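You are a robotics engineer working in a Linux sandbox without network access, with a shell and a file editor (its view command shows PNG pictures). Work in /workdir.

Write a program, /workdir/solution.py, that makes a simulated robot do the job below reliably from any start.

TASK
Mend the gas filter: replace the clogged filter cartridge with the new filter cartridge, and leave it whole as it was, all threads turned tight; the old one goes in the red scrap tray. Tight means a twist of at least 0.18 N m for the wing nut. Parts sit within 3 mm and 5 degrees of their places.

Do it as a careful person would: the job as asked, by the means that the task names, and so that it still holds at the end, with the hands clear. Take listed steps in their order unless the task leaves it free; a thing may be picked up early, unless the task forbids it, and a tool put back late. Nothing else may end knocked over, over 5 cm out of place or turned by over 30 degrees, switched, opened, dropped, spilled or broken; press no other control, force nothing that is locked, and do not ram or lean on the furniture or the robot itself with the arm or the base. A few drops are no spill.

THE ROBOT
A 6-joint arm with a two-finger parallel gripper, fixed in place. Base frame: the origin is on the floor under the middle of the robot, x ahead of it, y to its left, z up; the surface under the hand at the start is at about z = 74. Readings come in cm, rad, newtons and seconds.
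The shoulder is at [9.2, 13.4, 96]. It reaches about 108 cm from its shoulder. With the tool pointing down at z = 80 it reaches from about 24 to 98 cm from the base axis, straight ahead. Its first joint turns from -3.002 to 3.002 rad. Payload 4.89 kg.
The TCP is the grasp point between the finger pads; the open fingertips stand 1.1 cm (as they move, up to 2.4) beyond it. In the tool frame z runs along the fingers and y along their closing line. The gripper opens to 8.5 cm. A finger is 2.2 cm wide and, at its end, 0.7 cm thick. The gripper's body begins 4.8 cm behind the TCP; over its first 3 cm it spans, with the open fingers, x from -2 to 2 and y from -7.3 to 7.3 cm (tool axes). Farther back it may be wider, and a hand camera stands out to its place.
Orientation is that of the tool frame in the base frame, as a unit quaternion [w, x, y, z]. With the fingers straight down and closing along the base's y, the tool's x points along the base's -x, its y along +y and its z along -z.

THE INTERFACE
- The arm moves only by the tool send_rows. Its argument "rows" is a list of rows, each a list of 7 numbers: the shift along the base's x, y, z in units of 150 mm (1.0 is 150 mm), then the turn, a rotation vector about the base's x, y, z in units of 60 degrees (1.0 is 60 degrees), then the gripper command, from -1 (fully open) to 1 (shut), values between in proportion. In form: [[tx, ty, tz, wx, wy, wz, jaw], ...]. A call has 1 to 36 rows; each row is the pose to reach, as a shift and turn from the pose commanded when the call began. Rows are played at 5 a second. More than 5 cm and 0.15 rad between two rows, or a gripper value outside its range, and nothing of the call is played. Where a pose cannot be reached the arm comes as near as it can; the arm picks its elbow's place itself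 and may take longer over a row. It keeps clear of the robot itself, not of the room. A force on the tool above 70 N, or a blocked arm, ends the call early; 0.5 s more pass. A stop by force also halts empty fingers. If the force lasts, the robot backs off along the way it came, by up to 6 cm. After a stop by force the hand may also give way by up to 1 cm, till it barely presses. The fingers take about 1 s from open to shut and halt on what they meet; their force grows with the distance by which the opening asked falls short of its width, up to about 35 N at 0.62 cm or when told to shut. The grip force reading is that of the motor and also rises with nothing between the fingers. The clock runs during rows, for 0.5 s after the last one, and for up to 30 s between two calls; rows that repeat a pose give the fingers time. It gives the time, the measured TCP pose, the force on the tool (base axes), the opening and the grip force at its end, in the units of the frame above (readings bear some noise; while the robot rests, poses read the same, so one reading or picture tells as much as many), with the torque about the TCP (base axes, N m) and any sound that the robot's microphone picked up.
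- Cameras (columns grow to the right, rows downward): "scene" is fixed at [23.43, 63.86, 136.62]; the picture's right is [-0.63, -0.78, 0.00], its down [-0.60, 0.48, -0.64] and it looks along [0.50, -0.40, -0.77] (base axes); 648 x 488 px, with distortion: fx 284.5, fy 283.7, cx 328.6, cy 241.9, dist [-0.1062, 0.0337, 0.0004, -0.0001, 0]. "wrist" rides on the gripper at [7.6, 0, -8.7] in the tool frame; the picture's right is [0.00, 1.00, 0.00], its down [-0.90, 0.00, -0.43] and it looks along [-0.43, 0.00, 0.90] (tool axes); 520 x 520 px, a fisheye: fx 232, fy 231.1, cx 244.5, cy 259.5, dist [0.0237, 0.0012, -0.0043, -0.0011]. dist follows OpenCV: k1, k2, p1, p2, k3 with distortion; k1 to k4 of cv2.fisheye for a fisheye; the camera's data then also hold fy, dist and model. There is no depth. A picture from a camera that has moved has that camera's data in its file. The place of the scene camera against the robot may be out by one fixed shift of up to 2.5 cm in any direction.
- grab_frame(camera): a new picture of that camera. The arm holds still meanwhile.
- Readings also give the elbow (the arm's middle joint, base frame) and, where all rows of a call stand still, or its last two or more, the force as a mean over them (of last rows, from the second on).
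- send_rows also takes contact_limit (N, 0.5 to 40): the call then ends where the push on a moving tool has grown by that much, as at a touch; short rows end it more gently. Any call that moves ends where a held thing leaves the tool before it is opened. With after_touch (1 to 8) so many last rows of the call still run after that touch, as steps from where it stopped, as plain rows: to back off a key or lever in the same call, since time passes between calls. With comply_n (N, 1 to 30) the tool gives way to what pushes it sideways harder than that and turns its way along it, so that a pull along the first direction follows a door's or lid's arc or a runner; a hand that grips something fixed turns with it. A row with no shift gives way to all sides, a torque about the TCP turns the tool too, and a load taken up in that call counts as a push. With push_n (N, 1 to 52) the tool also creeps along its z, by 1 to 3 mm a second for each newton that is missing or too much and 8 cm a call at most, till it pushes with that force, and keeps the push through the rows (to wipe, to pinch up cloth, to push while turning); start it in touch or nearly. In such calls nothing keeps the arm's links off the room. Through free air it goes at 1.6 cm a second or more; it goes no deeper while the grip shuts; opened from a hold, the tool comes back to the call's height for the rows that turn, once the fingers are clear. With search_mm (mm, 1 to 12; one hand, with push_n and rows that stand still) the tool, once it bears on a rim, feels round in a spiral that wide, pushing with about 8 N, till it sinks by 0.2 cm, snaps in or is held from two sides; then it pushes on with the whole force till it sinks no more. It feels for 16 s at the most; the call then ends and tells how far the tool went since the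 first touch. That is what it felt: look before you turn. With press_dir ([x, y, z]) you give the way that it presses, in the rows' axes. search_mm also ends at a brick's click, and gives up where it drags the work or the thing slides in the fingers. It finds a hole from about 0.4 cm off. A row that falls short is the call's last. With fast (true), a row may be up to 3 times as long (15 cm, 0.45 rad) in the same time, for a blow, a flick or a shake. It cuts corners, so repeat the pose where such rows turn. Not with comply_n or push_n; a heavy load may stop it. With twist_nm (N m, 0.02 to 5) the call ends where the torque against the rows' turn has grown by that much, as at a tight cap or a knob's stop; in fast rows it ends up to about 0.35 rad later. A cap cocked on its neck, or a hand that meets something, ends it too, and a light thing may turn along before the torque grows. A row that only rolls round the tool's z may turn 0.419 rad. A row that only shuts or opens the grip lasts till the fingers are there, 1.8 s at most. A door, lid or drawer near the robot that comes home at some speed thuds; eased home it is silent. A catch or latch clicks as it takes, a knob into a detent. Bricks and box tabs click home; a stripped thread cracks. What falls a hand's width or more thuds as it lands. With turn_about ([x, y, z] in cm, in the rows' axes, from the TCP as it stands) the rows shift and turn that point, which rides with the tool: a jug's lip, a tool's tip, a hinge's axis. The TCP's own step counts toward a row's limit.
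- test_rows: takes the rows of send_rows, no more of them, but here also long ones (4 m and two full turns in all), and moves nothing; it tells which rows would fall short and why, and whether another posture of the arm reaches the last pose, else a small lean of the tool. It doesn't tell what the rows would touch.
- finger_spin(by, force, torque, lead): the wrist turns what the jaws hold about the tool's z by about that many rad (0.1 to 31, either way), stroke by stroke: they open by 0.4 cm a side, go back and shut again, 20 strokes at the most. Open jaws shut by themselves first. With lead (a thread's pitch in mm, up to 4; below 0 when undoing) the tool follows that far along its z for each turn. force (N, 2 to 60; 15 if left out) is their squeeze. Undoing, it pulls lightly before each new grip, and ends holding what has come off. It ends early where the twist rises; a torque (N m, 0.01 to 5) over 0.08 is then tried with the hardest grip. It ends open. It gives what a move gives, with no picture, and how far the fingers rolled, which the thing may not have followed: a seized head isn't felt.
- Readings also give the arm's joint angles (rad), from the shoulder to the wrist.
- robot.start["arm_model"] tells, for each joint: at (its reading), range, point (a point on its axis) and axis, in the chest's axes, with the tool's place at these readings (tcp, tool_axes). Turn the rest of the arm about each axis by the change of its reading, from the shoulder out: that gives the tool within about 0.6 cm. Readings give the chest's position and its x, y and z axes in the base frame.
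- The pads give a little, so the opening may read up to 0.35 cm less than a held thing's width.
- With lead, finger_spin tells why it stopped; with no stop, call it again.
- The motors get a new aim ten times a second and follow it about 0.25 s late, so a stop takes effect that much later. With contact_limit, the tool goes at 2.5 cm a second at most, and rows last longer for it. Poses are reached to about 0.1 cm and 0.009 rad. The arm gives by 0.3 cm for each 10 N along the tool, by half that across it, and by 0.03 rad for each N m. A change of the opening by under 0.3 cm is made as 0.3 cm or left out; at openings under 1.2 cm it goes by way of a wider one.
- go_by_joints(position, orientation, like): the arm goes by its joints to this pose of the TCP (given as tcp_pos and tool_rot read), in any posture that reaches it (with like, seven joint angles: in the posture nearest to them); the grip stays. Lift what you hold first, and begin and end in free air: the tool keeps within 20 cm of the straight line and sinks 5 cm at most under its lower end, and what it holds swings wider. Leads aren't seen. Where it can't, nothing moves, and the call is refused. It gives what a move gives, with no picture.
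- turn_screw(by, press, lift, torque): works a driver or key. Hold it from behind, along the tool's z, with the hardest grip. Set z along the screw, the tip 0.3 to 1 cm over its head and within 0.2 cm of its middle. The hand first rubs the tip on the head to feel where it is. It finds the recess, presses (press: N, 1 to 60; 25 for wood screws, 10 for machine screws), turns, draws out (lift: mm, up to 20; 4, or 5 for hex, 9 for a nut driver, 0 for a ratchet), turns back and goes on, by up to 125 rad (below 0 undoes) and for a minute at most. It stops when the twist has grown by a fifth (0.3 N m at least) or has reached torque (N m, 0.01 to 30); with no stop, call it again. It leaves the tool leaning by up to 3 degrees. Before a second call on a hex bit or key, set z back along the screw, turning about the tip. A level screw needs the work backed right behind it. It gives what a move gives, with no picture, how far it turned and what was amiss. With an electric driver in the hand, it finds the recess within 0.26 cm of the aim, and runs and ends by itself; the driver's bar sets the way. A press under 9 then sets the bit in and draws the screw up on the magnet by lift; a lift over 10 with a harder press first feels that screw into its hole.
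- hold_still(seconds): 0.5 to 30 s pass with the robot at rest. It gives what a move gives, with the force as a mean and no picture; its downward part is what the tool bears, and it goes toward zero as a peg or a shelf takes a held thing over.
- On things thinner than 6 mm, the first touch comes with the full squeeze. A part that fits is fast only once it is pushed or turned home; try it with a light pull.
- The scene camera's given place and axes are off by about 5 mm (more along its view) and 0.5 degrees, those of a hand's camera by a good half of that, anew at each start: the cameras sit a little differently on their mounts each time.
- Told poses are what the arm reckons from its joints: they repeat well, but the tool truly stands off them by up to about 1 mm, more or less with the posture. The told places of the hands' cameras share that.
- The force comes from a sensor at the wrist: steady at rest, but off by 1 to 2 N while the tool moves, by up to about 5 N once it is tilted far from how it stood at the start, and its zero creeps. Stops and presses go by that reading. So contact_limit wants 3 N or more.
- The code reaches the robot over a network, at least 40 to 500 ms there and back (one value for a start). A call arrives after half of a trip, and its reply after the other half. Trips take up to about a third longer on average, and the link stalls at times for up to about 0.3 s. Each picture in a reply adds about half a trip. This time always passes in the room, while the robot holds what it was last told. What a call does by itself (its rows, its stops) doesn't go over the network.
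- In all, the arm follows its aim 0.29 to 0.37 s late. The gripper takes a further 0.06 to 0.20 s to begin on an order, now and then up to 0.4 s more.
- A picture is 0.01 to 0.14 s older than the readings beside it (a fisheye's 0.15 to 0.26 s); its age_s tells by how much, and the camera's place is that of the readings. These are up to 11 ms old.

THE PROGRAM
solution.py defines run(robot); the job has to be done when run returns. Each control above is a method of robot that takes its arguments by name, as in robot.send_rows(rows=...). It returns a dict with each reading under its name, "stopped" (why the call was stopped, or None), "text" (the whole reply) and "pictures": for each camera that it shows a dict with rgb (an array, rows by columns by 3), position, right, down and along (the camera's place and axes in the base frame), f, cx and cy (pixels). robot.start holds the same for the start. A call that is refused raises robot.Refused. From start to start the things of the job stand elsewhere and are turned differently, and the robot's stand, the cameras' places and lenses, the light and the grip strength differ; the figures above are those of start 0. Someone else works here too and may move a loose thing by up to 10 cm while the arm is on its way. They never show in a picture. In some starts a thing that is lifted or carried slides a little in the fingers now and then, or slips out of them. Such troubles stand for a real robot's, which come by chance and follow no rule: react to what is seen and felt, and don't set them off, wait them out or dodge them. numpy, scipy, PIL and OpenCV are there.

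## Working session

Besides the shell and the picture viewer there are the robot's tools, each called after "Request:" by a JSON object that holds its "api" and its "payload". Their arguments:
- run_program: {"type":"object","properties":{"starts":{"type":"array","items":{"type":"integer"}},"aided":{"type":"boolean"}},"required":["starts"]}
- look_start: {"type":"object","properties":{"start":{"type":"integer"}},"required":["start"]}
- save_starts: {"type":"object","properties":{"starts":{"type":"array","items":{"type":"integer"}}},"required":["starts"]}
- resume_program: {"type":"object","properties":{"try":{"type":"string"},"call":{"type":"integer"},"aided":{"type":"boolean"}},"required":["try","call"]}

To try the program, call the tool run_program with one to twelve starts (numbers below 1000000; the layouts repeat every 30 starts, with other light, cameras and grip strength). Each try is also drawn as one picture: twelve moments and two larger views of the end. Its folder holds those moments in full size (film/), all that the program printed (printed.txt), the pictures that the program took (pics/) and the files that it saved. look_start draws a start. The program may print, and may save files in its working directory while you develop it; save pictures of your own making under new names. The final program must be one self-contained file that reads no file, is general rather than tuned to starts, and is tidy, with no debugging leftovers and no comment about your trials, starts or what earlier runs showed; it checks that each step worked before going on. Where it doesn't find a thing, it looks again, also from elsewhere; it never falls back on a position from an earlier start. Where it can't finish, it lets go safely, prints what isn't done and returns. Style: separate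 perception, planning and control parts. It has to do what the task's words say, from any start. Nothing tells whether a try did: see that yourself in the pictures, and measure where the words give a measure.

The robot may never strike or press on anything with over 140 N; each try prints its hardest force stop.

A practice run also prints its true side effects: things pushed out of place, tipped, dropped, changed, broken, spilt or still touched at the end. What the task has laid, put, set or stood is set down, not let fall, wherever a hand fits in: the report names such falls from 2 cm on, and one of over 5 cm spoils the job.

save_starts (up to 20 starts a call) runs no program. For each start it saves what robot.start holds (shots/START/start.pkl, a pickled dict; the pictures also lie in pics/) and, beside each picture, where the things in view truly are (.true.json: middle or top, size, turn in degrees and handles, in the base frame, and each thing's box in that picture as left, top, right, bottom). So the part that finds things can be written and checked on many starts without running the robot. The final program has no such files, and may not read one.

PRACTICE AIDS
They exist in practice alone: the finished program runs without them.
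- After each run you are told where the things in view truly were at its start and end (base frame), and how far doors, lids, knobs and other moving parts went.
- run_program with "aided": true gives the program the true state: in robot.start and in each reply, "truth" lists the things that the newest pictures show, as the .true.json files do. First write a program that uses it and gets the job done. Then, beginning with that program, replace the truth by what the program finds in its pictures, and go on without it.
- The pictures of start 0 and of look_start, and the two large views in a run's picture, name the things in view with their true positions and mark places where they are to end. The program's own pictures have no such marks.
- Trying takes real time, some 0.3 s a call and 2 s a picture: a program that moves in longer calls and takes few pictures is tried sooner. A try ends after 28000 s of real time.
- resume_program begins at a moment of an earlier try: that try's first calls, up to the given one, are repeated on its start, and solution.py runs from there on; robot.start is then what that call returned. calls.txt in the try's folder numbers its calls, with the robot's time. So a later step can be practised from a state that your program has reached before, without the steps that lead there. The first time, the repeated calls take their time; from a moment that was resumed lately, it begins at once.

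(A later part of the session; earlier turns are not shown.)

```bash
cd /workdir && cat src/p2_plan.py
```

```text
# ======================================================================================
# Planning
# ======================================================================================

FULL_OPENING = 8.5
OVERLOOK_Z = BENCH_Z + 33.0     # the hand clears everything on the bench at this height
HOVER_HEIGHT = 7.3              # whatever moves sideways stays this far above the bench
MAX_STRETCH = 0.985
ROLL_LIMIT = 2.95
LEANS = np.radians(np.arange(-55, 36, 5))       # beyond these, the wrist or camera nears the bench


class ArmShape:
    """The arm's geometry, as far as reach and clearance need it."""

    def __init__(self, start):
        model, chest = start["arm_model"], np.array(start["chest axes"])
        points = start["chest position"] + np.array(model["point"] + [model["tcp"]]) @ chest
        axes = np.array(model["axis"]) @ chest

        def gap(joint, other):
            return np.linalg.norm(np.cross(points[other] - points[joint], axes[joint]))

        self.base = point(points[0], points[1, 2])
        self.side = (points[6] - points[0]) @ axes[1]
        self.links = gap(1, 3) + gap(3, 4)
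        self.wrist_link = abs((points[6] - points[5]) @ axes[5])
        self.tool_length = gap(5, 7)

    def bearing(self, place):
        return direction(place - self.base)

    def posture(self, pose):
        """How far the arm is stretched (1 is straight), its last joint, and its wrist's joints."""
        along = pose.axes[:, 2]
        wrist = pose.pos - self.tool_length * along
        swing = self.bearing(wrist) - np.arcsin(min(1.0, self.side / level_distance(wrist, self.base)))
        across = heading(swing + np.pi / 2)
        link = unit(np.cross(along, across))
        knuckle = wrist - self.wrist_link * link
        forearm_end = knuckle - self.side * across
        stretch = np.linalg.norm(forearm_end - self.base) / self.links
        roll = swing - pose.yaw + wrap(direction(link @ pose.axes * [-1, 1, 1]) - swing + pose.yaw)
        return stretch, roll, np.array([wrist, knuckle, forearm_end])

    def reaches(self, pose):
        stretch, roll, _ = self.posture(pose)
        return 0.25 < stretch < MAX_STRETCH and abs(roll) < ROLL_LIMIT + 0.01

    def room_to_turn(self, pose, way):
        """How far the tool can still turn this way (1 or -1) about the vertical."""
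        return ROLL_LIMIT + way * self.posture(pose)[1]

    def hull(self, pose, opening):
        """Middles and radii of balls that cover the fingers, gripper, camera and wrist."""
        half, tip = opening / 2, fingertip_reach(opening)
        pair = [(x, half + 0.35, tip - back, 0.45) for x in (-0.75, 0.75) for back in (0.4, 1.5)]
        pair += [(0, half + 1.3, tip - 3.6, 1.6), (0, 5.2, -6.3, 2.4)]
        balls = np.array(pair + [(x, -y, z, r) for x, y, z, r in pair]
                         + [(0, 0, -7, 2.3), (0, 0, -10, 4.2), (0, 0, -14, 4.5), (0, 0, -19, 5.0), (8.3, 0, -10, 3.2)])
        middles = np.concatenate([pose.pos + balls[:, :3] @ pose.axes.T, self.posture(pose)[2]])
        return middles, np.append(balls[:, 3], [6.0, 6.0, 6.5])


def outside(*gaps):
    """Distance from a solid, given the distances from its bounds that are square to each other."""
    gaps = np.stack(gaps)
    return np.linalg.norm(np.maximum(gaps, 0), axis=0) + np.minimum(gaps.max(0), 0)


def approach_opening(part):
    return min(FULL_OPENING, max(part.width + 2.6, WING_SPAN + 1.2))


def pad_pose(target, depth, yaw, lean, width):
    """The pose in which the pads reach depth below target, and have it in their middle at that level."""
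    slope, side = max(abs(np.tan(lean)), 1e-6), np.copysign(1.0, lean)
    chord = min(depth / slope + depth * slope, FINGER_WIDTH / np.cos(lean))
    corner = Pose(target - depth * UP + side * (depth * slope - chord / 2) * heading(yaw), float(yaw), float(lean))
    return corner.shifted(-corner.axes @ [side * FINGER_WIDTH / 2, 0.0, fingertip_reach(width)])


def grip_pose(part, foot, yaw, lean=0.0):
    """The pose that has the pads on a part standing at foot."""
    depth = (part.height - part.tips) / 2
    return pad_pose(foot + (part.tips + depth) * UP, depth, yaw, lean, part.width)


def pinch(part, place, yaw):
    """The point between the pads' contacts with a part in any attitude, and its width there."""
    corners = place.carry(part.corners)
    across = corners @ heading(yaw + np.pi / 2)
    contacts = np.array([corners[np.abs(across - end) < 0.2].mean(0) for end in (across.min(), across.max())])
    return point(contacts.mean(0), max(contacts[:, 2].min() - 0.2, corners[:, 2].min() + 0.04)), float(np.ptp(across))


def righted(hold):
    """The hold with the lean that stands the part up, or else lays it down; and the cost of that."""
    def tilt(lean):
        return hold.placement(Pose(UP, 0.0, lean)).tilt

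    def cost(lean):
        unsteady = 4.0 * tilt(lean) ** 2 if tilt(lean) < 0.55 else 10.0 + 8.0 * (tilt(lean) - lying) ** 2
        return unsteady + 0.1 * abs(lean - hold.lean)

    lying = tilt(hold.lean) if 1.3 < tilt(hold.lean) < 2.3 else np.pi / 2
    lean = float(min(LEANS, key=cost))
    return replace(hold, lean=lean), cost(lean)


class Scene:
    """What is known of the things on the bench, and the plans that follow from it."""

    def __init__(self, shape):
        self.shape = shape
        self.filter = None      # the foot of the filter's axis
        self.valve_turn = None  # the direction of the valve's coil
        self.tray = None        # (middle, turn)
        self.leaflet = None     # (middle of its front foot, direction behind it)
        self.bare = None        # (grid, extent of bare bench round each point)
        self.stack = {}         # part: placement on the post
        self.loose = {}         # part: placement on the bench or in the tray

    def seat(self, part):
        return self.filter + part.seat * UP

    def assume_closed(self, foot, wings=0.0):
        """Note that the filter stands at foot with its old parts in their seats."""
        self.filter = foot
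        self.stack = {part: Placement.upright(self.seat(part), wings) for part in (OLD_CARTRIDGE, RING, BOWL, NUT)}

    def beyond_tray(self, points):
        """How far the points are outside the tray's walls, seen from above."""
        middle, turn = self.tray
        return np.maximum(np.abs((points - middle) @ heading(turn)) - TRAY_SIZE[0] / 2,
                          np.abs((points - middle) @ heading(turn + np.pi / 2)) - TRAY_SIZE[1] / 2)

    def pieces(self):
        """The corners of the convex pieces of all known things."""
        pieces = valve_pieces(self.filter, self.valve_turn or 0.0) + [cylinder(self.filter, 0.7, STUD_TOP)]
        for side in range(4):
            pieces.append(block(self.tray[0], self.tray[1] + side * np.pi / 2, TRAY_SIZE[side % 2] / 2, 1.0,
                                TRAY_SIZE[1 - side % 2] + 1.0, TRAY_SIZE[2]))
        for part, place in (*self.stack.items(), *self.loose.items()):
            pieces += [place.carry(piece) for piece in part.pieces]
        if self.leaflet is not None:
            width, depth, tall = LEAFLET_SIZE
            section = ((-1.0, 0.0), (depth + 1.0, 0.0), (depth / 2, tall), (depth / 4 - 1.0, tall / 2))
            pieces.append(Placement.upright(*self.leaflet).carry(
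                np.array([(x, side * (width / 2 + 2.0), z) for x, z in section for side in (1, -1)])))
        return pieces

    # ---- Clearance -------------------------------------------------------------------

    def distance(self, points, ignore=()):
        """From each point to the nearest thing but the parts in ignore."""
        height = points[..., 2] - BENCH_Z
        gaps = [np.full(height.shape, 99.0)]
        if self.filter is not None:
            off_axis = level_distance(points, self.filter)
            gaps.append(outside(off_axis - 0.7, height - STUD_TOP))
            if self.valve_turn is None:
                gaps.append(outside(off_axis - VALVE_RADIUS, height - VALVE_BLOCKS[1][3]))
            else:
                x, y = ((points - self.filter) @ heading(self.valve_turn + turn) for turn in (0.0, np.pi / 2))
                gaps += [outside(np.abs(x - middle) - length / 2, np.abs(y) - width / 2, height - top)
                         for middle, length, width, top in VALVE_BLOCKS]
        if self.tray is not None:
            gaps.append(outside(np.abs(self.beyond_tray(points) + 0.2) - 0.3, height - TRAY_SIZE[2]))
        if self.leaflet is not None:
            (foot, behind), (width, depth, tall) = self.leaflet, LEAFLET_SIZE
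            off_ridge = np.abs((points - foot) @ heading(behind) - depth / 2)
            face = ((off_ridge - depth / 2) * tall + height * depth / 2) / np.hypot(tall, depth / 2)
            ends = np.abs((points - foot) @ heading(behind + np.pi / 2)) - width / 2
            gaps.append(outside(np.maximum(face, height - tall) - 1.0, ends - 2.0))
        for part, place in (*self.stack.items(), *self.loose.items()):
            if part not in ignore:
                corners, middle = place.carry(part.corners), place.carry(part.middle)
                gaps.append(outside(level_distance(points, middle) - level_distance(corners, middle).max(),
                                    points[..., 2] - corners[:, 2].max()))
        return np.min(gaps, 0)

    def clearance(self, poses, opening, hold=None, ignore=()):
        """The least gap round the hand and what it holds at these poses; -inf if out of reach."""
        if not all(self.shape.reaches(pose) for pose in poses):
            return -np.inf
        middles, radii = map(np.array, zip(*(self.shape.hull(pose, opening) for pose in poses)))
        gap = min((self.distance(middles, ignore) - radii).min(),
                  (middles[..., 2] - radii - BENCH_Z)[radii > 2].min())
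        if hold is not None:
            corners = np.array([hold.placement(pose).carry(hold.part.corners) for pose in poses])
            gap = min(gap, self.distance(corners, ignore).min())
        return float(gap)

    # ---- Routes and viewpoints -------------------------------------------------------

    def ways(self, start, goal):
        """Ways from start to goal: straight; then up, over and down; then also drawn in towards the base."""
        def drawn_in(pose, z, distance):
            return pose.shifted(-distance * heading(self.shape.bearing(pose.pos))).at_height(z)

        yield [start, goal]
        for inward in (0.0, 8.0, 16.0, 26.0):
            for z in np.arange(max(start.pos[2], goal.pos[2]), OVERLOOK_Z + 4, 3.0):
                first, last = drawn_in(start, z, inward), drawn_in(goal, z, inward)
                yield [start, first, last, goal]
                yield [start, start.at_height(z), drawn_in(first.towards(last, 0.5), z, 8.0), goal.at_height(z), goal]
                if inward:
                    yield [start, first, replace(first.towards(last, 0.5), lean=0.0), last,
                           drawn_in(goal, goal.pos[2] + 5.0, 0.0), goal]

    def route(self, start, goal, opening, hold=None):
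        """The corners of the first way from start to goal that is clear."""
        ends = min(self.clearance([end], opening, hold) for end in (start, goal))
        wanted, best = np.clip(ends - 0.3, -0.5, 2.0), (min(-0.5, ends - 0.3), None)
        for way in self.ways(start, goal):
            gap = self.clearance([pose for a, b in zip(way, way[1:]) for pose in a.steps_to(b, 1.5, 0.15)], opening, hold)
            if gap > best[0]:
                best = (gap, way[1:])
            if gap >= wanted:
                break
        if best[1] is None:
            raise JobError("there is no clear way for the hand")
        return best[1]

    def headroom(self, pose, opening, hold=None):
        """The first pose straight above this one in which the hand is clear of everything."""
        poses = [pose.shifted(rise * UP) for rise in np.arange(0.0, 20.0)]
        poses = [pose for pose in poses if pose.pos[2] > BENCH_Z + HOVER_HEIGHT + 2.0]
        return max(poses, key=lambda pose: min(1.2, self.clearance([pose], opening, hold)))

    def overlook(self, place, side=0.0, turn=0.0):
        """A pose high above place, or as near to it as the arm reaches."""
        bearing = self.shape.bearing(place)
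        pose = Pose(point(place, OVERLOOK_Z) + side * heading(bearing + np.pi / 2), bearing + turn)
        while self.shape.posture(pose)[0] > 0.93:
            pose = pose.shifted(-heading(bearing))
        return pose

    def filter_viewpoints(self, twist):
        """Clear poses that show the closed filter from all round and from above."""
        bearing, top = self.shape.bearing(self.filter), self.seat(NUT) + WING_HEIGHT * UP
        poses = []
        for yaw in bearing + twist + np.array([2.0, 0.0, -2.0]):
            poses += [Pose(top + 6.5 * UP + 6.0 * heading(yaw), yaw), Pose(top + 3.0 * UP, yaw)]
        return [pose for pose in poses if self.clearance([pose], FULL_OPENING) > 1.0]

    def viewpoints(self, place, height):
        """Clear poses that look down at place from up to three sides, from this height or more."""
        bearing, poses = self.shape.bearing(place), []
        for turns in ((2.0, 1.5, 1.0), (0.0, 0.4, -0.4), (-2.0, -1.5, -1.0)):
            options = (Pose(place + rise * UP - back * heading(bearing + turn), bearing + turn)
                       for turn in turns for rise in height + np.arange(0, 13, 4) for back in (3.0, -3.0))
            poses.append(next((pose for pose in options if self.clearance([pose], FULL_OPENING) > 1.5), None))
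        return [pose for pose in poses if pose]

    # ---- Grips and places ------------------------------------------------------------

    def approach_cost(self, part, pose, opening):
        """What the lack of room costs on the way straight down to a grip; inf where there is none."""
        rising = [pose.shifted(rise * UP) for rise in (0, 1.5, 3, 6, 9, STUD_TOP + 2.5)]
        gap = self.clearance(rising, opening, ignore=(part,))
        return 1.5 * max(0.0, 2.5 - gap) ** 1.5 + 20.0 * max(0.0, -gap) if gap > -1.2 else np.inf

    def cheapest(self, part, options):
        """The best of options (cost, grip pose, opening, ...), once the room for each is counted."""
        best = (np.inf, None)
        for option in sorted(options, key=lambda option: option[0]):
            if option[0] < best[0]:
                cost = option[0] + self.approach_cost(part, *option[1:3])
                if cost < best[0]:
                    best = (cost, option[1:])
        if best[1] is None:
            raise JobError(f"the {part.name} cannot be reached")
        return best[1]

    def choose_grip(self, part, place):
        """The best pose in which to grip a part that stands at place."""
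        bearing = self.shape.bearing(place.foot)
        if part is NUT:
            yaws = place.wings - FLAT_ANGLE + np.pi * np.arange(-2, 3)
        else:
            yaws = bearing + np.radians(np.arange(-165, 151, 15))
        leans = np.radians(np.arange(-42, 43, 6) if part.tips > 1 else np.arange(-18, 19, 6))
        return self.cheapest(part, [(6.0 * abs(lean) + 0.5 * abs(yaw - bearing), grip_pose(part, place.foot, yaw, lean),
                                     approach_opening(part)) for yaw in yaws for lean in leans])[0]

    def righting_grip(self, part, place, tried):
        """A grip on a part in any attitude: its pose, the opening to come with, and the hold.

        It is chosen so that the part can be set down upright, and unlike the poses tried.
        """
        bearing, steepness = self.shape.bearing(place.foot), abs(place.axis[2])
        if steepness > 0.94:
            square, spacing = place.wings, np.pi / (2 if part is NUT else 12)
        else:
            square, spacing = direction(place.axis), np.pi / (2 if steepness < 0.35 else 1)
        options = []
        for yaw in bearing + wrap(square + np.arange(0, 2 * np.pi - 0.01, spacing) - bearing + 0.2) - 0.2:
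            target, width = pinch(part, place, yaw)
            room = target[2] - max(BENCH_Z, place.underside(part)[2])
            for lean in LEANS:
                deep = min(room, 1.2 * np.cos(lean) + FINGER_WIDTH / 2 * abs(np.sin(lean)))
                for depth in (deep, deep - 0.55):
                    pose = pad_pose(target, depth, yaw, lean, width)
                    hold, cost = righted(Hold.between(part, place, pose))
                    cost += 2.0 * abs(lean) + 0.2 * abs(yaw - bearing) + 3.0 * (deep - depth)
                    cost += 2.0 * sum(level_distance(old.pos, pose.pos) < 2.5 and abs(old.yaw - yaw) < 0.4
                                      for old in tried)
                    if depth > -0.1 and width < FULL_OPENING - 1.0:
                        options.append((cost, pose, min(FULL_OPENING, width + 1.2), hold))
        return self.cheapest(part, options)

    def carrying_yaw(self, hold, foot, height, near):
        """The yaw nearest to near at which the hand has room to lower the part from height onto foot."""
        def cost(yaw):
            poses = [hold.pose_for(point(foot, z), yaw) for z in (foot[2], BENCH_Z + height)]
            gap = self.clearance(poses, approach_opening(hold.part), ignore=tuple(self.stack))
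            return abs(yaw - near) + 4.0 * max(0.0, 2.0 - gap)

        yaw = min(near + np.radians(np.arange(-345, 346, 15)), key=cost)
        if not np.isfinite(cost(yaw)):
            raise JobError(f"the place for the {hold.part.name} cannot be reached")
        return float(yaw)

    def nut_grip(self, foot, wings, way):
        """The pose on the flats of the nut's hub that leaves most room to turn it this way."""
        poses = [grip_pose(NUT, foot, wings + way * FLAT_ANGLE + k * np.pi) for k in range(-3, 4)]
        return max(filter(self.shape.reaches, poses), key=lambda pose: self.shape.room_to_turn(pose, way))

    def parking_spot(self, avoid=()):
        """A bare, roomy place near the filter and in easy reach."""
        grid, bare = self.bare
        room = np.minimum.reduce([bare, self.distance(grid + 0.5 * UP) - 1.0, self.beyond_tray(grid) - 1.0,
                                  *(level_distance(grid, foot) - 2.0 for foot in avoid)])
        radius = level_distance(grid, self.shape.base)
        cost = (level_distance(grid, self.filter) + 6.0 * np.maximum(0, 7.0 - room)
                + 1.5 * np.maximum(0, radius - 76) + 1.5 * np.maximum(0, 40 - radius))
        if self.leaflet is not None:
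            foot, behind = self.leaflet
            cost += np.maximum(0, (grid - foot) @ heading(behind) + 14)
        best = np.unravel_index(cost.argmin(), cost.shape)
        if room[best] < 3.5:
            raise JobError("there is no free place on the bench")
        return grid[best]
```

```bash
cd /workdir && cat src/p3_ctrl.py
```

```text
# ======================================================================================
# Control
# ======================================================================================

ROW_SHIFT, ROW_TURN, ROWS_PER_CALL = 15.0, np.radians(60), 36
TOUCH = 4.0     # the push, in N, that counts as a contact


class Arm:
    """Moves the arm and fingers, and keeps track of the pose that was last commanded."""

    def __init__(self, robot):
        self.robot = robot
        self.reading = robot.start
        self.opening = FULL_OPENING
        self.resync()

    # ---- Readings --------------------------------------------------------------------

    @property
    def tool_axes(self):
        return Rotation.from_quat(np.roll(self.reading["tool_rot"], -1)).as_matrix()

    @property
    def measured(self):
        axes, joints = self.tool_axes, self.reading["joint angles"]
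        rough = joints[0] - joints[-1]
        yaw = rough + wrap(np.arctan2(-axes[0, 1], axes[1, 1]) - rough)
        return Pose(np.array(self.reading["tcp_pos"], float), float(yaw), float(np.arctan2(-axes[2, 0], -axes[2, 2])))

    @property
    def upward_force(self):
        return self.reading.get("mean force", self.reading["force"])[2]

    @property
    def twist(self):
        """Torque against tightening."""
        return self.reading["ft_torque"][2]

    @property
    def width(self):
        return self.reading["width"]

    @property
    def gripping(self):
        return self.width > self.opening + 0.3 and self.reading["gripper_force"] > 6

    def resync(self):
        self.pose, self.axes = self.measured, self.tool_axes

    # ---- Moves; each gives why it was stopped, or None -------------------------------

    def send(self, shifts, turns, **options):
        jaw = float(np.clip(1 - 2 * self.opening / FULL_OPENING, -1, 1))
        rows = [[*map(float, shift / ROW_SHIFT), *map(float, turn / ROW_TURN), jaw]
                for shift, turn in zip(shifts, turns)]
        self.reading = self.robot.send_rows(rows=rows, **options)
        return self.reading["stopped"]

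    def play(self, poses, **options):
        while poses:
            count = next((k for k, pose in enumerate(poses) if k == ROWS_PER_CALL
                          or abs(pose.yaw - self.pose.yaw) > 2.9), len(poses))
            batch, poses = poses[:count], poses[count:]
            stopped = self.send([pose.pos - self.pose.pos for pose in batch],
                                [Rotation.from_matrix(pose.axes @ self.axes.T).as_rotvec() for pose in batch],
                                **options)
            if stopped:
                self.resync()
                return stopped
            self.pose, self.axes = batch[-1], batch[-1].axes
        return None

    def move(self, *corners, step=3.0, rest=0, **options):
        """Straight lines through the corners, step cm a row; then rest rows of standing still."""
        poses = [self.pose]
        for corner in corners:
            poses += poses[-1].steps_to(corner, step, 0.125)
        return self.play(poses[1:] + poses[-1:] * rest, **options)

    def lower_to(self, pose, step=0.25):
        """Creep to pose, or until something is touched."""
        return self.move(pose, step=step, contact_limit=TOUCH)

    def roll(self, angle, rise=0.0, step=0.4, **options):
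        """Turn about the vertical through the TCP."""
        count = int(np.ceil(max(abs(angle), 1e-3) / step))
        shares = np.arange(1, count + 1)[:, None] / count
        stopped = self.send(shares * rise * UP, shares * angle * UP, **options)
        if stopped:
            self.resync()
        else:
            self.pose = replace(self.pose.shifted(rise * UP), yaw=self.pose.yaw + angle)
            self.axes = Rotation.from_rotvec(angle * UP).as_matrix() @ self.axes
        return stopped

    def rest(self, rows=3):
        if self.send(np.zeros((rows, 3)), np.zeros((rows, 3))):
            self.resync()

    def set_opening(self, opening, rows=1):
        self.opening = opening
        self.rest(rows)

    def close_on(self, part):
        """Grip firmly; whether the part is then squarely between the pads."""
        self.set_opening(part.width - 1.0, rows=3)
        return self.gripping and abs(self.width - part.width) < 0.4

    def feel_for_hole(self, push):
        """Spiral on a rim until the held part sinks onto the post."""
        self.send(np.zeros((2, 3)), np.zeros((2, 3)), push_n=push, search_mm=5, press_dir=[0.0, 0.0, -1.0])
        self.resync()

    def picture(self, camera):
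        return self.robot.grab_frame(camera=camera)["pictures"][camera]
```

```bash
cd /workdir && head -c 29000 src/p4_job.py
```

```text
# ======================================================================================
# The job
# ======================================================================================

ATTEMPTS = 4
POST_MARGIN = 1.5       # between a carried part and the top of the stud
SEAT_TOLERANCE = 0.25
FINAL_TWIST = 0.33


class Job:
    def __init__(self, robot):
        self.robot = robot
        self.arm = Arm(robot)
        self.scene = Scene(ArmShape(robot.start))
        self.mount_error = np.zeros(3)
        self.wings = 0.0            # line of the nut's wings as the filter was found
        self.hold = None            # how the carried part sits
        self.sight_error = None     # how much too high the camera sees it; None if it is not upright
        self.lost_at = None         # where a part was last known to be
        self.tried_grips = []

    # ---- Looking and getting about ---------------------------------------------------

    def look(self):
        view = View(self.arm.picture("wrist"), (self.arm.measured.pos, self.arm.tool_axes), self.arm.width)
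        view.correct(self.mount_error)
        return view

    def travel(self, goal):
        """Go to a pose through free air, with or without a part."""
        arm = self.arm
        for _ in range(3):
            corners = self.scene.route(arm.pose, goal, max(arm.width, arm.opening), self.hold)
            stopped = arm.move(*corners, step=2.5 if self.hold else 3.5, rest=2)
            self.check_grip()
            if not stopped:
                return
            arm.move(arm.pose.shifted(3.0 * UP), step=1.0)
        raise JobError(f"the arm was stopped: {stopped}")

    def look_from(self, pose):
        self.travel(pose)
        return self.look()

    def look_round(self, place, height):
        """Views of place from several sides."""
        poses = self.scene.viewpoints(place, height)
        if poses and abs(poses[-1].yaw - self.arm.pose.yaw) < abs(poses[0].yaw - self.arm.pose.yaw):
            poses.reverse()
        self.arm.opening = FULL_OPENING
        return [self.look_from(pose) for pose in poses]

    def rise(self):
        """Straight up, until the open fingers are clear."""
        self.arm.move(self.scene.headroom(self.arm.pose, FULL_OPENING), step=1.5, rest=2)

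    # ---- Survey ----------------------------------------------------------------------

    def spot_tray(self):
        """The rough place of the tray, which shows from afar and is close to the filter."""
        def views():
            yield View(self.robot.start["pictures"]["scene"])
            yield self.look()
            for yaw in (1.2, -1.2):
                yield self.look_from(replace(self.arm.pose, yaw=yaw, lean=0.3))
                yield View(self.arm.picture("scene"))

        for view in views():
            tray = find_tray(view, point([40, 0], BENCH_Z), 90, 1.0)
            if tray:
                return tray[0]
        raise JobError("the scrap tray was not found")

    def survey(self):
        """Find the filter, the tray, the leaflet, the new cartridge and the bare bench."""
        scene, views = self.scene, []
        self.arm.move(self.arm.pose.at_height(max(self.arm.pose.pos[2], OVERLOOK_Z)))
        tray = self.spot_tray()
        for side, turn in ((0, 0), (12, 1.0), (-12, -1.0)):
            views.append(self.look_from(scene.overlook(tray, side, turn)))
            foot, score = best_place(views, filter_score, tray, 45, 0.7, 8.0 * UP)
            if score > 0.45:
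                break
        if score < 0.3:
            raise JobError("the filter was not found")
        nearer = np.sign((tray - foot) @ heading(scene.shape.bearing(foot) + np.pi / 2))
        for side, turn in ((0, 0), (-12 * nearer, -0.7 * nearer)):
            views.append(self.look_from(scene.overlook(foot, side, turn)))
        scene.assume_closed(best_place(views[-2:], filter_score, foot, 4, 0.25, 8.0 * UP)[0])
        scene.tray = find_tray(views[0], tray, 20, 0.5) or (tray, 0.0)
        scene.leaflet = find_leaflet(views, scene.filter)
        scene.bare = bare_bench(views, scene.filter)
        place = self.locate(NEW_CARTRIDGE, views, scene.filter, 45)
        scene.loose[NEW_CARTRIDGE] = place or self.search(NEW_CARTRIDGE, scene.filter)

    def measure_filter(self):
        """Find the filter's axis, the nut's wings, the valve's turn and the wrist camera's mount error."""
        scene, views = self.scene, []
        for twist in (0.0, -0.6):
            views += [self.look_from(pose) for pose in scene.filter_viewpoints(twist)]
            mount_error, foot, agreeing = calibrate(views, scene.seat(BOWL))
            wings, contrast = wing_angle(views, point(foot, BENCH_Z + NUT.seat), BRASS)
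            if agreeing >= 4 and contrast > 0.3:
                self.mount_error, self.wings = mount_error, wings
                scene.assume_closed(point(foot, BENCH_Z), wings)
                scene.valve_turn = find_valve_turn(views, scene.filter)
                return
        raise JobError("the filter could not be measured")

    # ---- Finding parts ---------------------------------------------------------------

    def locate(self, part, views, middle, reach):
        """Roughly where the views show the part standing on the bench near middle, or None."""
        def free(feet):
            others = [level_distance(feet, place.foot) for other, place in self.scene.loose.items() if other is not part]
            return np.min(others + [level_distance(feet, self.scene.filter) - 2.0], 0) > 2.5

        foot, score = best_place(views, lambda views, feet: standing_score(views, part, feet),
                                 point(middle, BENCH_Z), reach, min(0.4, part.radius / 5),
                                 np.array([(part.radius + part.bore) / 2, 0.0, part.height]), free)
        return Placement.upright(foot) if score > 0.35 else None

    def confirm(self, part, view, foot):
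        """The placement of the part if the view shows it standing close to foot, or None."""
        foot, quality = refine_standing(view, part, foot, 0.8)
        wings, contrast = wing_angle([view], foot, BENCH) if part is NUT else (0.0, 1.0)
        return Placement.upright(foot, wings) if quality > 0.6 and contrast > 0.45 else None

    def find_on_post(self, part):
        """Where the part is on the post, or None."""
        seat = self.scene.seat(part)
        views = self.look_round(self.scene.filter + STUD_TOP * UP, 5.0)
        foot, score = fit_height(views, part, seat, -0.1, 1.2, reach=0.8)
        if score < 0.5:
            return None
        if level_distance(foot, seat) < 0.25:
            foot = point(seat, foot[2] if foot[2] > seat[2] + SEAT_TOLERANCE else seat[2])
        return Placement.upright(foot, wing_angle(views, foot, BRASS)[0] if part is NUT else 0.0)

    def search(self, part, near):
        """Search the bench outwards from near for a part in any attitude; gives its placement."""
        near, best, examined = point(near, BENCH_Z), (None, 0.0), []
        for middle in (near, near, *(near + 28.0 * heading(np.radians(np.arange(0, 360, 60)))), near):
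            views, known = self.look_round(middle, 20.0), self.scene.pieces()
            for spot in likely_spots(views, part, middle, 22.0, known) if views else ():
                if all(level_distance(spot, other) > 2.0 for other in examined):
                    examined.append(spot)
                    found = fit_silhouette(self.look_round(spot, 9.0) or views, part, spot, known)
                    best = max(best, found, key=lambda result: result[1])
                    if best[1] > 0.7:
                        return best[0]
        if best[1] < 0.5:
            raise JobError(f"the {part.name} was not found")
        return best[0]

    # ---- Gripping --------------------------------------------------------------------

    def check_grip(self):
        if self.hold and not self.arm.gripping:
            raise PartLost

    def take_hold(self, part, place):
        """Close on the part that stands at place and note how it sits."""
        arm, foot = self.arm, place.foot
        if not arm.close_on(part):
            raise PartLost
        view, wings = self.look(), place.wings
        if part in self.scene.loose:
            foot, _ = refine_standing(view, part, foot, 0.3)
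        if part is NUT:
            wings = wing_angle([view], foot, BENCH if part in self.scene.loose else BRASS)[0]
        self.hold = Hold.between(part, Placement.upright(foot, wings), arm.measured)
        self.sight_error = fit_height([view], part, foot, -0.24, 0.24)[0][2] - foot[2]

    def watch_hold(self):
        """Look whether the carried part has slid down in the fingers."""
        self.check_grip()
        if self.sight_error is not None:
            expected = self.hold.placement(self.arm.measured).foot + self.sight_error * UP
            foot, score = fit_height([self.look()], self.hold.part, expected, -1.6, 0.8)
            if score > 0.4 and abs(expected[2] - foot[2]) > 0.13:
                self.hold = self.hold.sunk(expected[2] - foot[2])

    def lift(self, height):
        """Raise the held part until its underside is this far above the bench."""
        self.scene.loose.pop(self.hold.part, None)
        self.scene.stack.pop(self.hold.part, None)
        for _ in range(3):
            missing = BENCH_Z + height - self.hold.underside(self.arm.pose)[2]
            if missing < 0.3:
                return
            stopped = self.arm.move(self.arm.pose.shifted(missing * UP), step=0.6, rest=2, contact_limit=15)
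            self.check_grip()
            if stopped:
                raise PartLost
            self.watch_hold()

    def release(self):
        """Open the fingers gently and draw them away upwards."""
        arm, width = self.arm, self.arm.width
        opening = min(FULL_OPENING, max(width + 1.6, WING_SPAN + 1.2 if self.hold and self.hold.part is NUT else 0))
        self.hold = None
        arm.set_opening(min(opening, width + 0.6))
        arm.set_opening(opening)
        self.rise()

    def let_go(self):
        """Free the hand wherever it is; what it still holds is first lowered until it touches."""
        arm = self.arm
        if arm.gripping:
            arm.move(arm.pose.at_height(BENCH_Z + 1.5), step=0.4, contact_limit=TOUCH)
        self.release()

    def pick_from_bench(self, part):
        arm, scene = self.arm, self.scene
        for _ in range(ATTEMPTS):
            expected = scene.loose[part]
            pose = scene.choose_grip(part, expected)
            arm.opening = FULL_OPENING
            view = self.look_from(scene.headroom(pose.shifted((HOVER_HEIGHT - part.tips) * UP), FULL_OPENING))
            place = self.confirm(part, view, (self.locate(part, [view], expected.foot, 13) or expected).foot)
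            if place is None:
                break
            scene.loose[part] = place
            if level_distance(place.foot, expected.foot) < 1.5:
                if self.descend_round(part, place):
                    self.take_hold(part, scene.loose[part])
                    self.lift(HOVER_HEIGHT)
                    return
                self.rise()
        raise PartLost

    def descend_round(self, part, place):
        """Bring the open fingers down round a part; whether it then stands between them."""
        arm = self.arm
        pose = self.scene.choose_grip(part, place)
        arm.opening = approach_opening(part)
        self.travel(self.scene.headroom(pose.shifted((HOVER_HEIGHT - part.tips) * UP), arm.opening))
        if arm.move(pose, step=0.5, rest=2, contact_limit=TOUCH + 1):
            return False
        seen = self.confirm(part, self.look(), place.foot)
        if seen is None:
            return False
        self.scene.loose[part] = seen
        if part is NUT and abs(wrap(seen.wings - place.wings, np.pi)) > 0.3:
            return False
        arm.move(pose.shifted(seen.foot - place.foot), step=0.3)
        return True

    def pick_from_post(self, part):
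        arm, scene, place = self.arm, self.scene, self.scene.stack[part]
        if part is NUT:
            pose = scene.nut_grip(place.foot, place.wings, 1)
        else:
            pose = grip_pose(part, place.foot, scene.shape.bearing(scene.filter))
        arm.opening = approach_opening(part)
        self.travel(pose.at_height(max(pose.pos[2], BENCH_Z + STUD_TOP) + 3.5))
        if arm.move(pose, step=0.4, rest=3, contact_limit=TOUCH + 1):
            raise PartLost
        unloaded = arm.upward_force
        self.take_hold(part, place)
        if part is NUT:
            self.unscrew_nut(unloaded)
        self.lift(STUD_TOP + POST_MARGIN)

    # ---- Putting down; each tells whether the part is then where it was meant to go ----

    def carry_over(self, foot, height, yaw):
        """Carry the part until it hangs above foot, this far above the bench."""
        self.travel(self.hold.pose_for(point(foot, BENCH_Z + height), yaw))

    def lower_onto(self, foot, creep=99.0):
        """Lower the part onto foot, the last creep cm slowly; how far above foot it touches."""
        arm = self.arm
        pose = self.hold.pose_for(foot, arm.pose.yaw)
        stopped = None
        if arm.pose.pos[2] > pose.pos[2] + creep:
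            stopped = arm.move(pose.shifted(creep * UP), step=0.5, contact_limit=TOUCH)
        if not stopped:
            arm.move(pose.shifted(-0.8 * UP), step=0.2, contact_limit=TOUCH)
        self.check_grip()
        return self.hold.underside(arm.measured)[2] - foot[2]

    def stand_on(self, foot):
        """Set the part that hangs above foot down there, unless something is in the way."""
        part = self.hold.part
        self.watch_hold()
        if self.lower_onto(foot, 1.5) > 1.2:
            self.lift(HOVER_HEIGHT)
            return False
        self.scene.loose[part] = Placement.upright(foot, self.hold.placement(self.arm.pose).wings)
        self.release()
        return True

    def park(self):
        """Stand the carried part on a free place of the bench."""
        taken = []
        for _ in range(ATTEMPTS):
            spot = self.scene.parking_spot(taken)
            self.carry_over(spot, HOVER_HEIGHT, self.scene.carrying_yaw(self.hold, spot, HOVER_HEIGHT, self.arm.pose.yaw))
            if self.stand_on(spot):
                return True
            taken.append(spot)
        raise JobError(f"the {self.hold.part.name} could not be set down")

    def put_in_tray(self):
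        scene = self.scene
        for _ in range(ATTEMPTS):
            floor = scene.tray[0] + TRAY_FLOOR * UP
            self.carry_over(floor, HOVER_HEIGHT, scene.carrying_yaw(self.hold, floor, HOVER_HEIGHT, self.arm.pose.yaw))
            if shows_tray_floor(self.look(), floor) and self.stand_on(floor):
                return self.scrap_is_in_tray()
            self.carry_over(floor, 2.5 * HOVER_HEIGHT, self.arm.pose.yaw)
            scene.tray = find_tray(self.look(), scene.tray[0], 24, 0.5) or scene.tray
        raise JobError("the clogged cartridge could not be set in the tray")

    def scrap_is_in_tray(self):
        scene = self.scene
        self.arm.opening = FULL_OPENING
        view = self.look_from(scene.overlook(scene.tray[0]).shifted(-8.0 * UP))
        scene.tray = find_tray(view, scene.tray[0], 24, 0.5) or scene.tray
        foot, score = best_place([view], lambda views, feet: standing_score(views, OLD_CARTRIDGE, feet, RED),
                                 scene.tray[0] + TRAY_FLOOR * UP, 6.0, 0.3, OLD_CARTRIDGE.height * UP)
        if score > 0.2:
            scene.loose[OLD_CARTRIDGE] = Placement.upright(foot)
        return score > 0.2

    def align_over_post(self, yaw):
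        """Hang the part upright and centred above the stud."""
        for _ in range(3):
            hold = self.hold
            self.carry_over(self.scene.filter, STUD_TOP + POST_MARGIN, yaw)
            self.watch_hold()
            if self.hold is hold:
                return

    def put_on_post(self):
        arm, scene, part = self.arm, self.scene, self.hold.part
        seat = scene.seat(part)
        self.align_over_post(scene.carrying_yaw(self.hold, seat, STUD_TOP + POST_MARGIN, scene.shape.bearing(seat)))
        self.lower_onto(seat)
        for searches_left in (2, 1, 0):
            self.watch_hold()
            if self.hold.underside(arm.measured)[2] < seat[2] + SEAT_TOLERANCE:
                scene.stack[part] = Placement.upright(seat)
                self.release()
                return self.is_seated(part)
            if searches_left:
                arm.feel_for_hole(10)
        self.lift(STUD_TOP + POST_MARGIN)
        return not self.park()

    def is_seated(self, part):
        """Whether the camera shows the part in its seat; raises PartLost if it is not on the post."""
        seat = self.scene.seat(part)
        foot, score = fit_height([self.look()], part, seat, -0.4, 1.2)
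        if score < 0.5 or abs(foot[2] - seat[2]) > SEAT_TOLERANCE:
            place = self.find_on_post(part)
            if place is None:
                raise PartLost
            self.scene.stack[part] = place
        return np.allclose(self.scene.stack[part].foot, seat, atol=SEAT_TOLERANCE)

    # ---- The wing nut ----------------------------------------------------------------

    def regrip_nut(self, way):
        """Let go of the threaded nut and take it again with room to turn it this way.

        Gives the force reading in between.
        """
        arm, place = self.arm, self.hold.placement(self.arm.pose)
        place = Placement.upright(point(self.scene.filter, place.foot[2]), place.wings)
        pose = self.scene.nut_grip(place.foot, place.wings, way)
        self.hold = None
        arm.set_opening(approach_opening(NUT))
        arm.roll(pose.yaw - arm.pose.yaw)
        arm.move(pose, rest=2)
        unloaded = arm.upward_force
        if not arm.close_on(NUT):
            raise PartLost
        self.hold = Hold.between(NUT, place, pose)
        return unloaded

    def nut_is_threaded(self, unloaded):
        """Whether the held nut resists a light pull."""
        arm, pose = self.arm, self.arm.pose
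        arm.move(pose.shifted(0.35 * UP), step=0.2, rest=3)
        self.check_grip()
        if unloaded - arm.upward_force < 2.5:
            stopped = arm.move(pose.shifted(1.0 * UP), step=0.15, contact_limit=TOUCH)
            self.check_grip()
            if not stopped:
                return False
        arm.move(pose, step=0.2)
        return True

    def turn_nut(self, way, **options):
        """One stroke, following the thread; way 1 undoes. Gives why it was stopped."""
        angle = way * min(np.pi, self.scene.shape.room_to_turn(self.arm.pose, way))
        stopped = self.arm.roll(angle, THREAD_PITCH * angle / (2 * np.pi), **options)
        self.check_grip()
        return stopped

    def unscrew_nut(self, unloaded):
        """Turn the held nut until it is off the thread."""
        for _ in range(30):
            self.turn_nut(1)
            if not self.nut_is_threaded(unloaded):
                return
            unloaded = self.regrip_nut(1)
        raise JobError("the wing nut does not come off")

    def start_nut(self):
        """Set the carried nut on the stud and turn it; whether its thread has caught."""
        arm, scene = self.arm, self.scene
        tip = scene.filter + STUD_TOP * UP
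        yaw = scene.nut_grip(tip, self.wings + 0.4, -1).yaw
        for attempt in range(ATTEMPTS):
            self.align_over_post(yaw)
            unloaded = arm.upward_force
            aim = tip + 0.15 * np.sqrt(attempt) * heading(2.4 * attempt)
            arm.move(self.hold.pose_for(aim + 0.8 * UP, yaw), step=0.5)
            self.lower_onto(aim)
            arm.move(self.hold.pose_for(aim, yaw).at_height(arm.pose.pos[2] - 0.12), rest=2)
            self.turn_nut(-1, step=0.2, twist_nm=0.15)
            if self.nut_is_threaded(unloaded):
                place = Placement.upright(tip - 0.2 * UP, self.hold.placement(arm.pose).wings)
                scene.stack[NUT], self.hold = place, Hold.between(NUT, place, arm.pose)
                return True
            self.lift(STUD_TOP + POST_MARGIN)
        return False

    def run_nut_down(self):
        """Turn the started nut until the twist rises; whether it went the whole length of the thread."""
        turned = np.pi
        for _ in range(30):
            self.regrip_nut(-1)
            yaw = self.arm.pose.yaw
            stopped = self.turn_nut(-1, step=0.2, twist_nm=0.15)
            turned += yaw - self.arm.pose.yaw
            if stopped:
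                break
        self.scene.stack[NUT] = self.hold.placement(self.arm.pose)
        return THREAD_PITCH * turned / (2 * np.pi) > STUD_TOP - NUT.seat - SEAT_TOLERANCE - 0.05

    def tighten_nut(self):
        """Turn the nut on in small steps; whether it then bears the final twist at rest."""
        arm = self.arm
        self.regrip_nut(-1)
        for _ in range(30):
            arm.roll(-0.05)
            arm.rest()
            self.check_grip()
            if arm.twist > FINAL_TWIST:
                arm.roll(0.02)
                return True
        return False

    def fit_nut(self):
        if not self.start_nut():
            return not self.park()
        tight = any(self.run_nut_down() and self.tighten_nut() for _ in range(2))
        self.scene.stack[NUT] = Placement.upright(self.scene.seat(NUT), self.hold.placement(self.arm.pose).wings)
        self.release()
        if not tight:
            raise PartLost
        return self.is_seated(NUT)

    # ---- Parts that have left the fingers --------------------------------------------

    def recover(self, part):
        """Find a lost part; if it has fallen over or lies awkwardly, stand it on a free place."""
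        scene = self.scene
        if level_distance(self.lost_at, scene.filter) < 5.0:
            place = self.find_on_post(part)
            if place:
                scene.stack[part] = place
                return
        place = self.search(part, self.lost_at)
        crowded = min(scene.distance(place.foot + 0.3 * UP), scene.beyond_tray(place.foot)) < part.extent + 1.0
        if place.tilt < 0.2 and not crowded:
            scene.loose[part] = place
        else:
            self.fetch(part, place)

    def fetch(self, part, place):
        """Grip a part in any attitude, turn it as upright as the hand can and park it."""
        arm = self.arm
        pose, arm.opening, hold = self.scene.righting_grip(part, place, self.tried_grips)
        self.tried_grips.append(pose)
        self.travel(self.scene.headroom(pose.shifted(3.0 * UP), arm.opening))
        stopped = arm.move(pose.shifted(0.5 * UP), step=0.4, contact_limit=TOUCH)
        stopped = stopped or arm.move(pose.shifted(-0.5 * UP), step=0.1, contact_limit=TOUCH - 1)
        if stopped and arm.pose.pos[2] > pose.pos[2] + 0.5:
            raise PartLost
        arm.set_opening(max(0.0, arm.opening - 2.4), rows=3)
        self.look()
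        if not arm.gripping:
            raise PartLost
        self.hold, self.sight_error = hold, None
        self.lift(self.scene.headroom(pose, arm.width, hold).pos[2] - pose.pos[2] + place.underside(part)[2] - BENCH_Z)
        self.look()
        self.park()
        self.lost_at = self.scene.loose.pop(part).foot

    # ---- The whole -------------------------------------------------------------------

    def transfer(self, part, deliver):
        """Pick a part up from wherever it is and deliver it, anew until that has worked."""
        scene, self.tried_grips = self.scene, []
        for _ in range(8 * ATTEMPTS):
            try:
                if part in scene.stack:
                    self.pick_from_post(part)
                elif part in scene.loose:
                    self.pick_from_bench(part)
                else:
                    self.recover(part)
                if self.hold and deliver():
                    return
            except PartLost:
                self.lost_at = self.arm.measured.pos
                self.let_go()
                scene.stack.pop(part, None)
                scene.loose.pop(part, None)
        raise JobError(f"the {part.name} could not be put in its place")

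    def finish(self):
        """Check from above that the scrap is still in its tray, and leave the hand there."""
        if not self.scrap_is_in_tray():
            self.transfer(OLD_CARTRIDGE, self.put_in_tray)

    def steps(self):
        """The steps of the job, in order."""
        def move(part, deliver):
            return lambda: self.transfer(part, deliver)

        return [("find the things", self.survey),
                ("measure the filter", self.measure_filter),
                ("take off the wing nut", move(NUT, self.park)),
                ("take off the bowl", move(BOWL, self.park)),
                ("take off the ring", move(RING, self.park)),
                ("put the clogged cartridge in the tray", move(OLD_CARTRIDGE, self.put_in_tray)),
                ("fit the new cartridge", move(NEW_CARTRIDGE, self.put_on_post)),
                ("fit the ring", move(RING, self.put_on_post)),
                ("fit the bowl", move(BOWL, self.put_on_post)),
                ("fit and tighten the wing nut", move(NUT, self.fit_nut)),
                ("check the tray", self.finish)]

    def give_up(self, errors):
        """Set down what the hand holds, on a free place if that can be done, and clear the hand."""
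        for action in (self.park, self.let_go) if self.hold and self.hold.part not in self.scene.stack else (self.let_go,):
            try:
                action()
                return
            except errors:
                continue


def run(robot):
    job, errors = Job(robot), (JobError, PartLost, robot.Refused)
    steps = job.steps()
    for index, (_, step) in enumerate(steps):
        try:
            step()
        except errors as error:
            job.give_up(errors)
            print(f"Stopped: {error}. Not done: " + "; ".join(name for name, _ in steps[index:]) + ".")
            return
    print("The filter is mended.")
```

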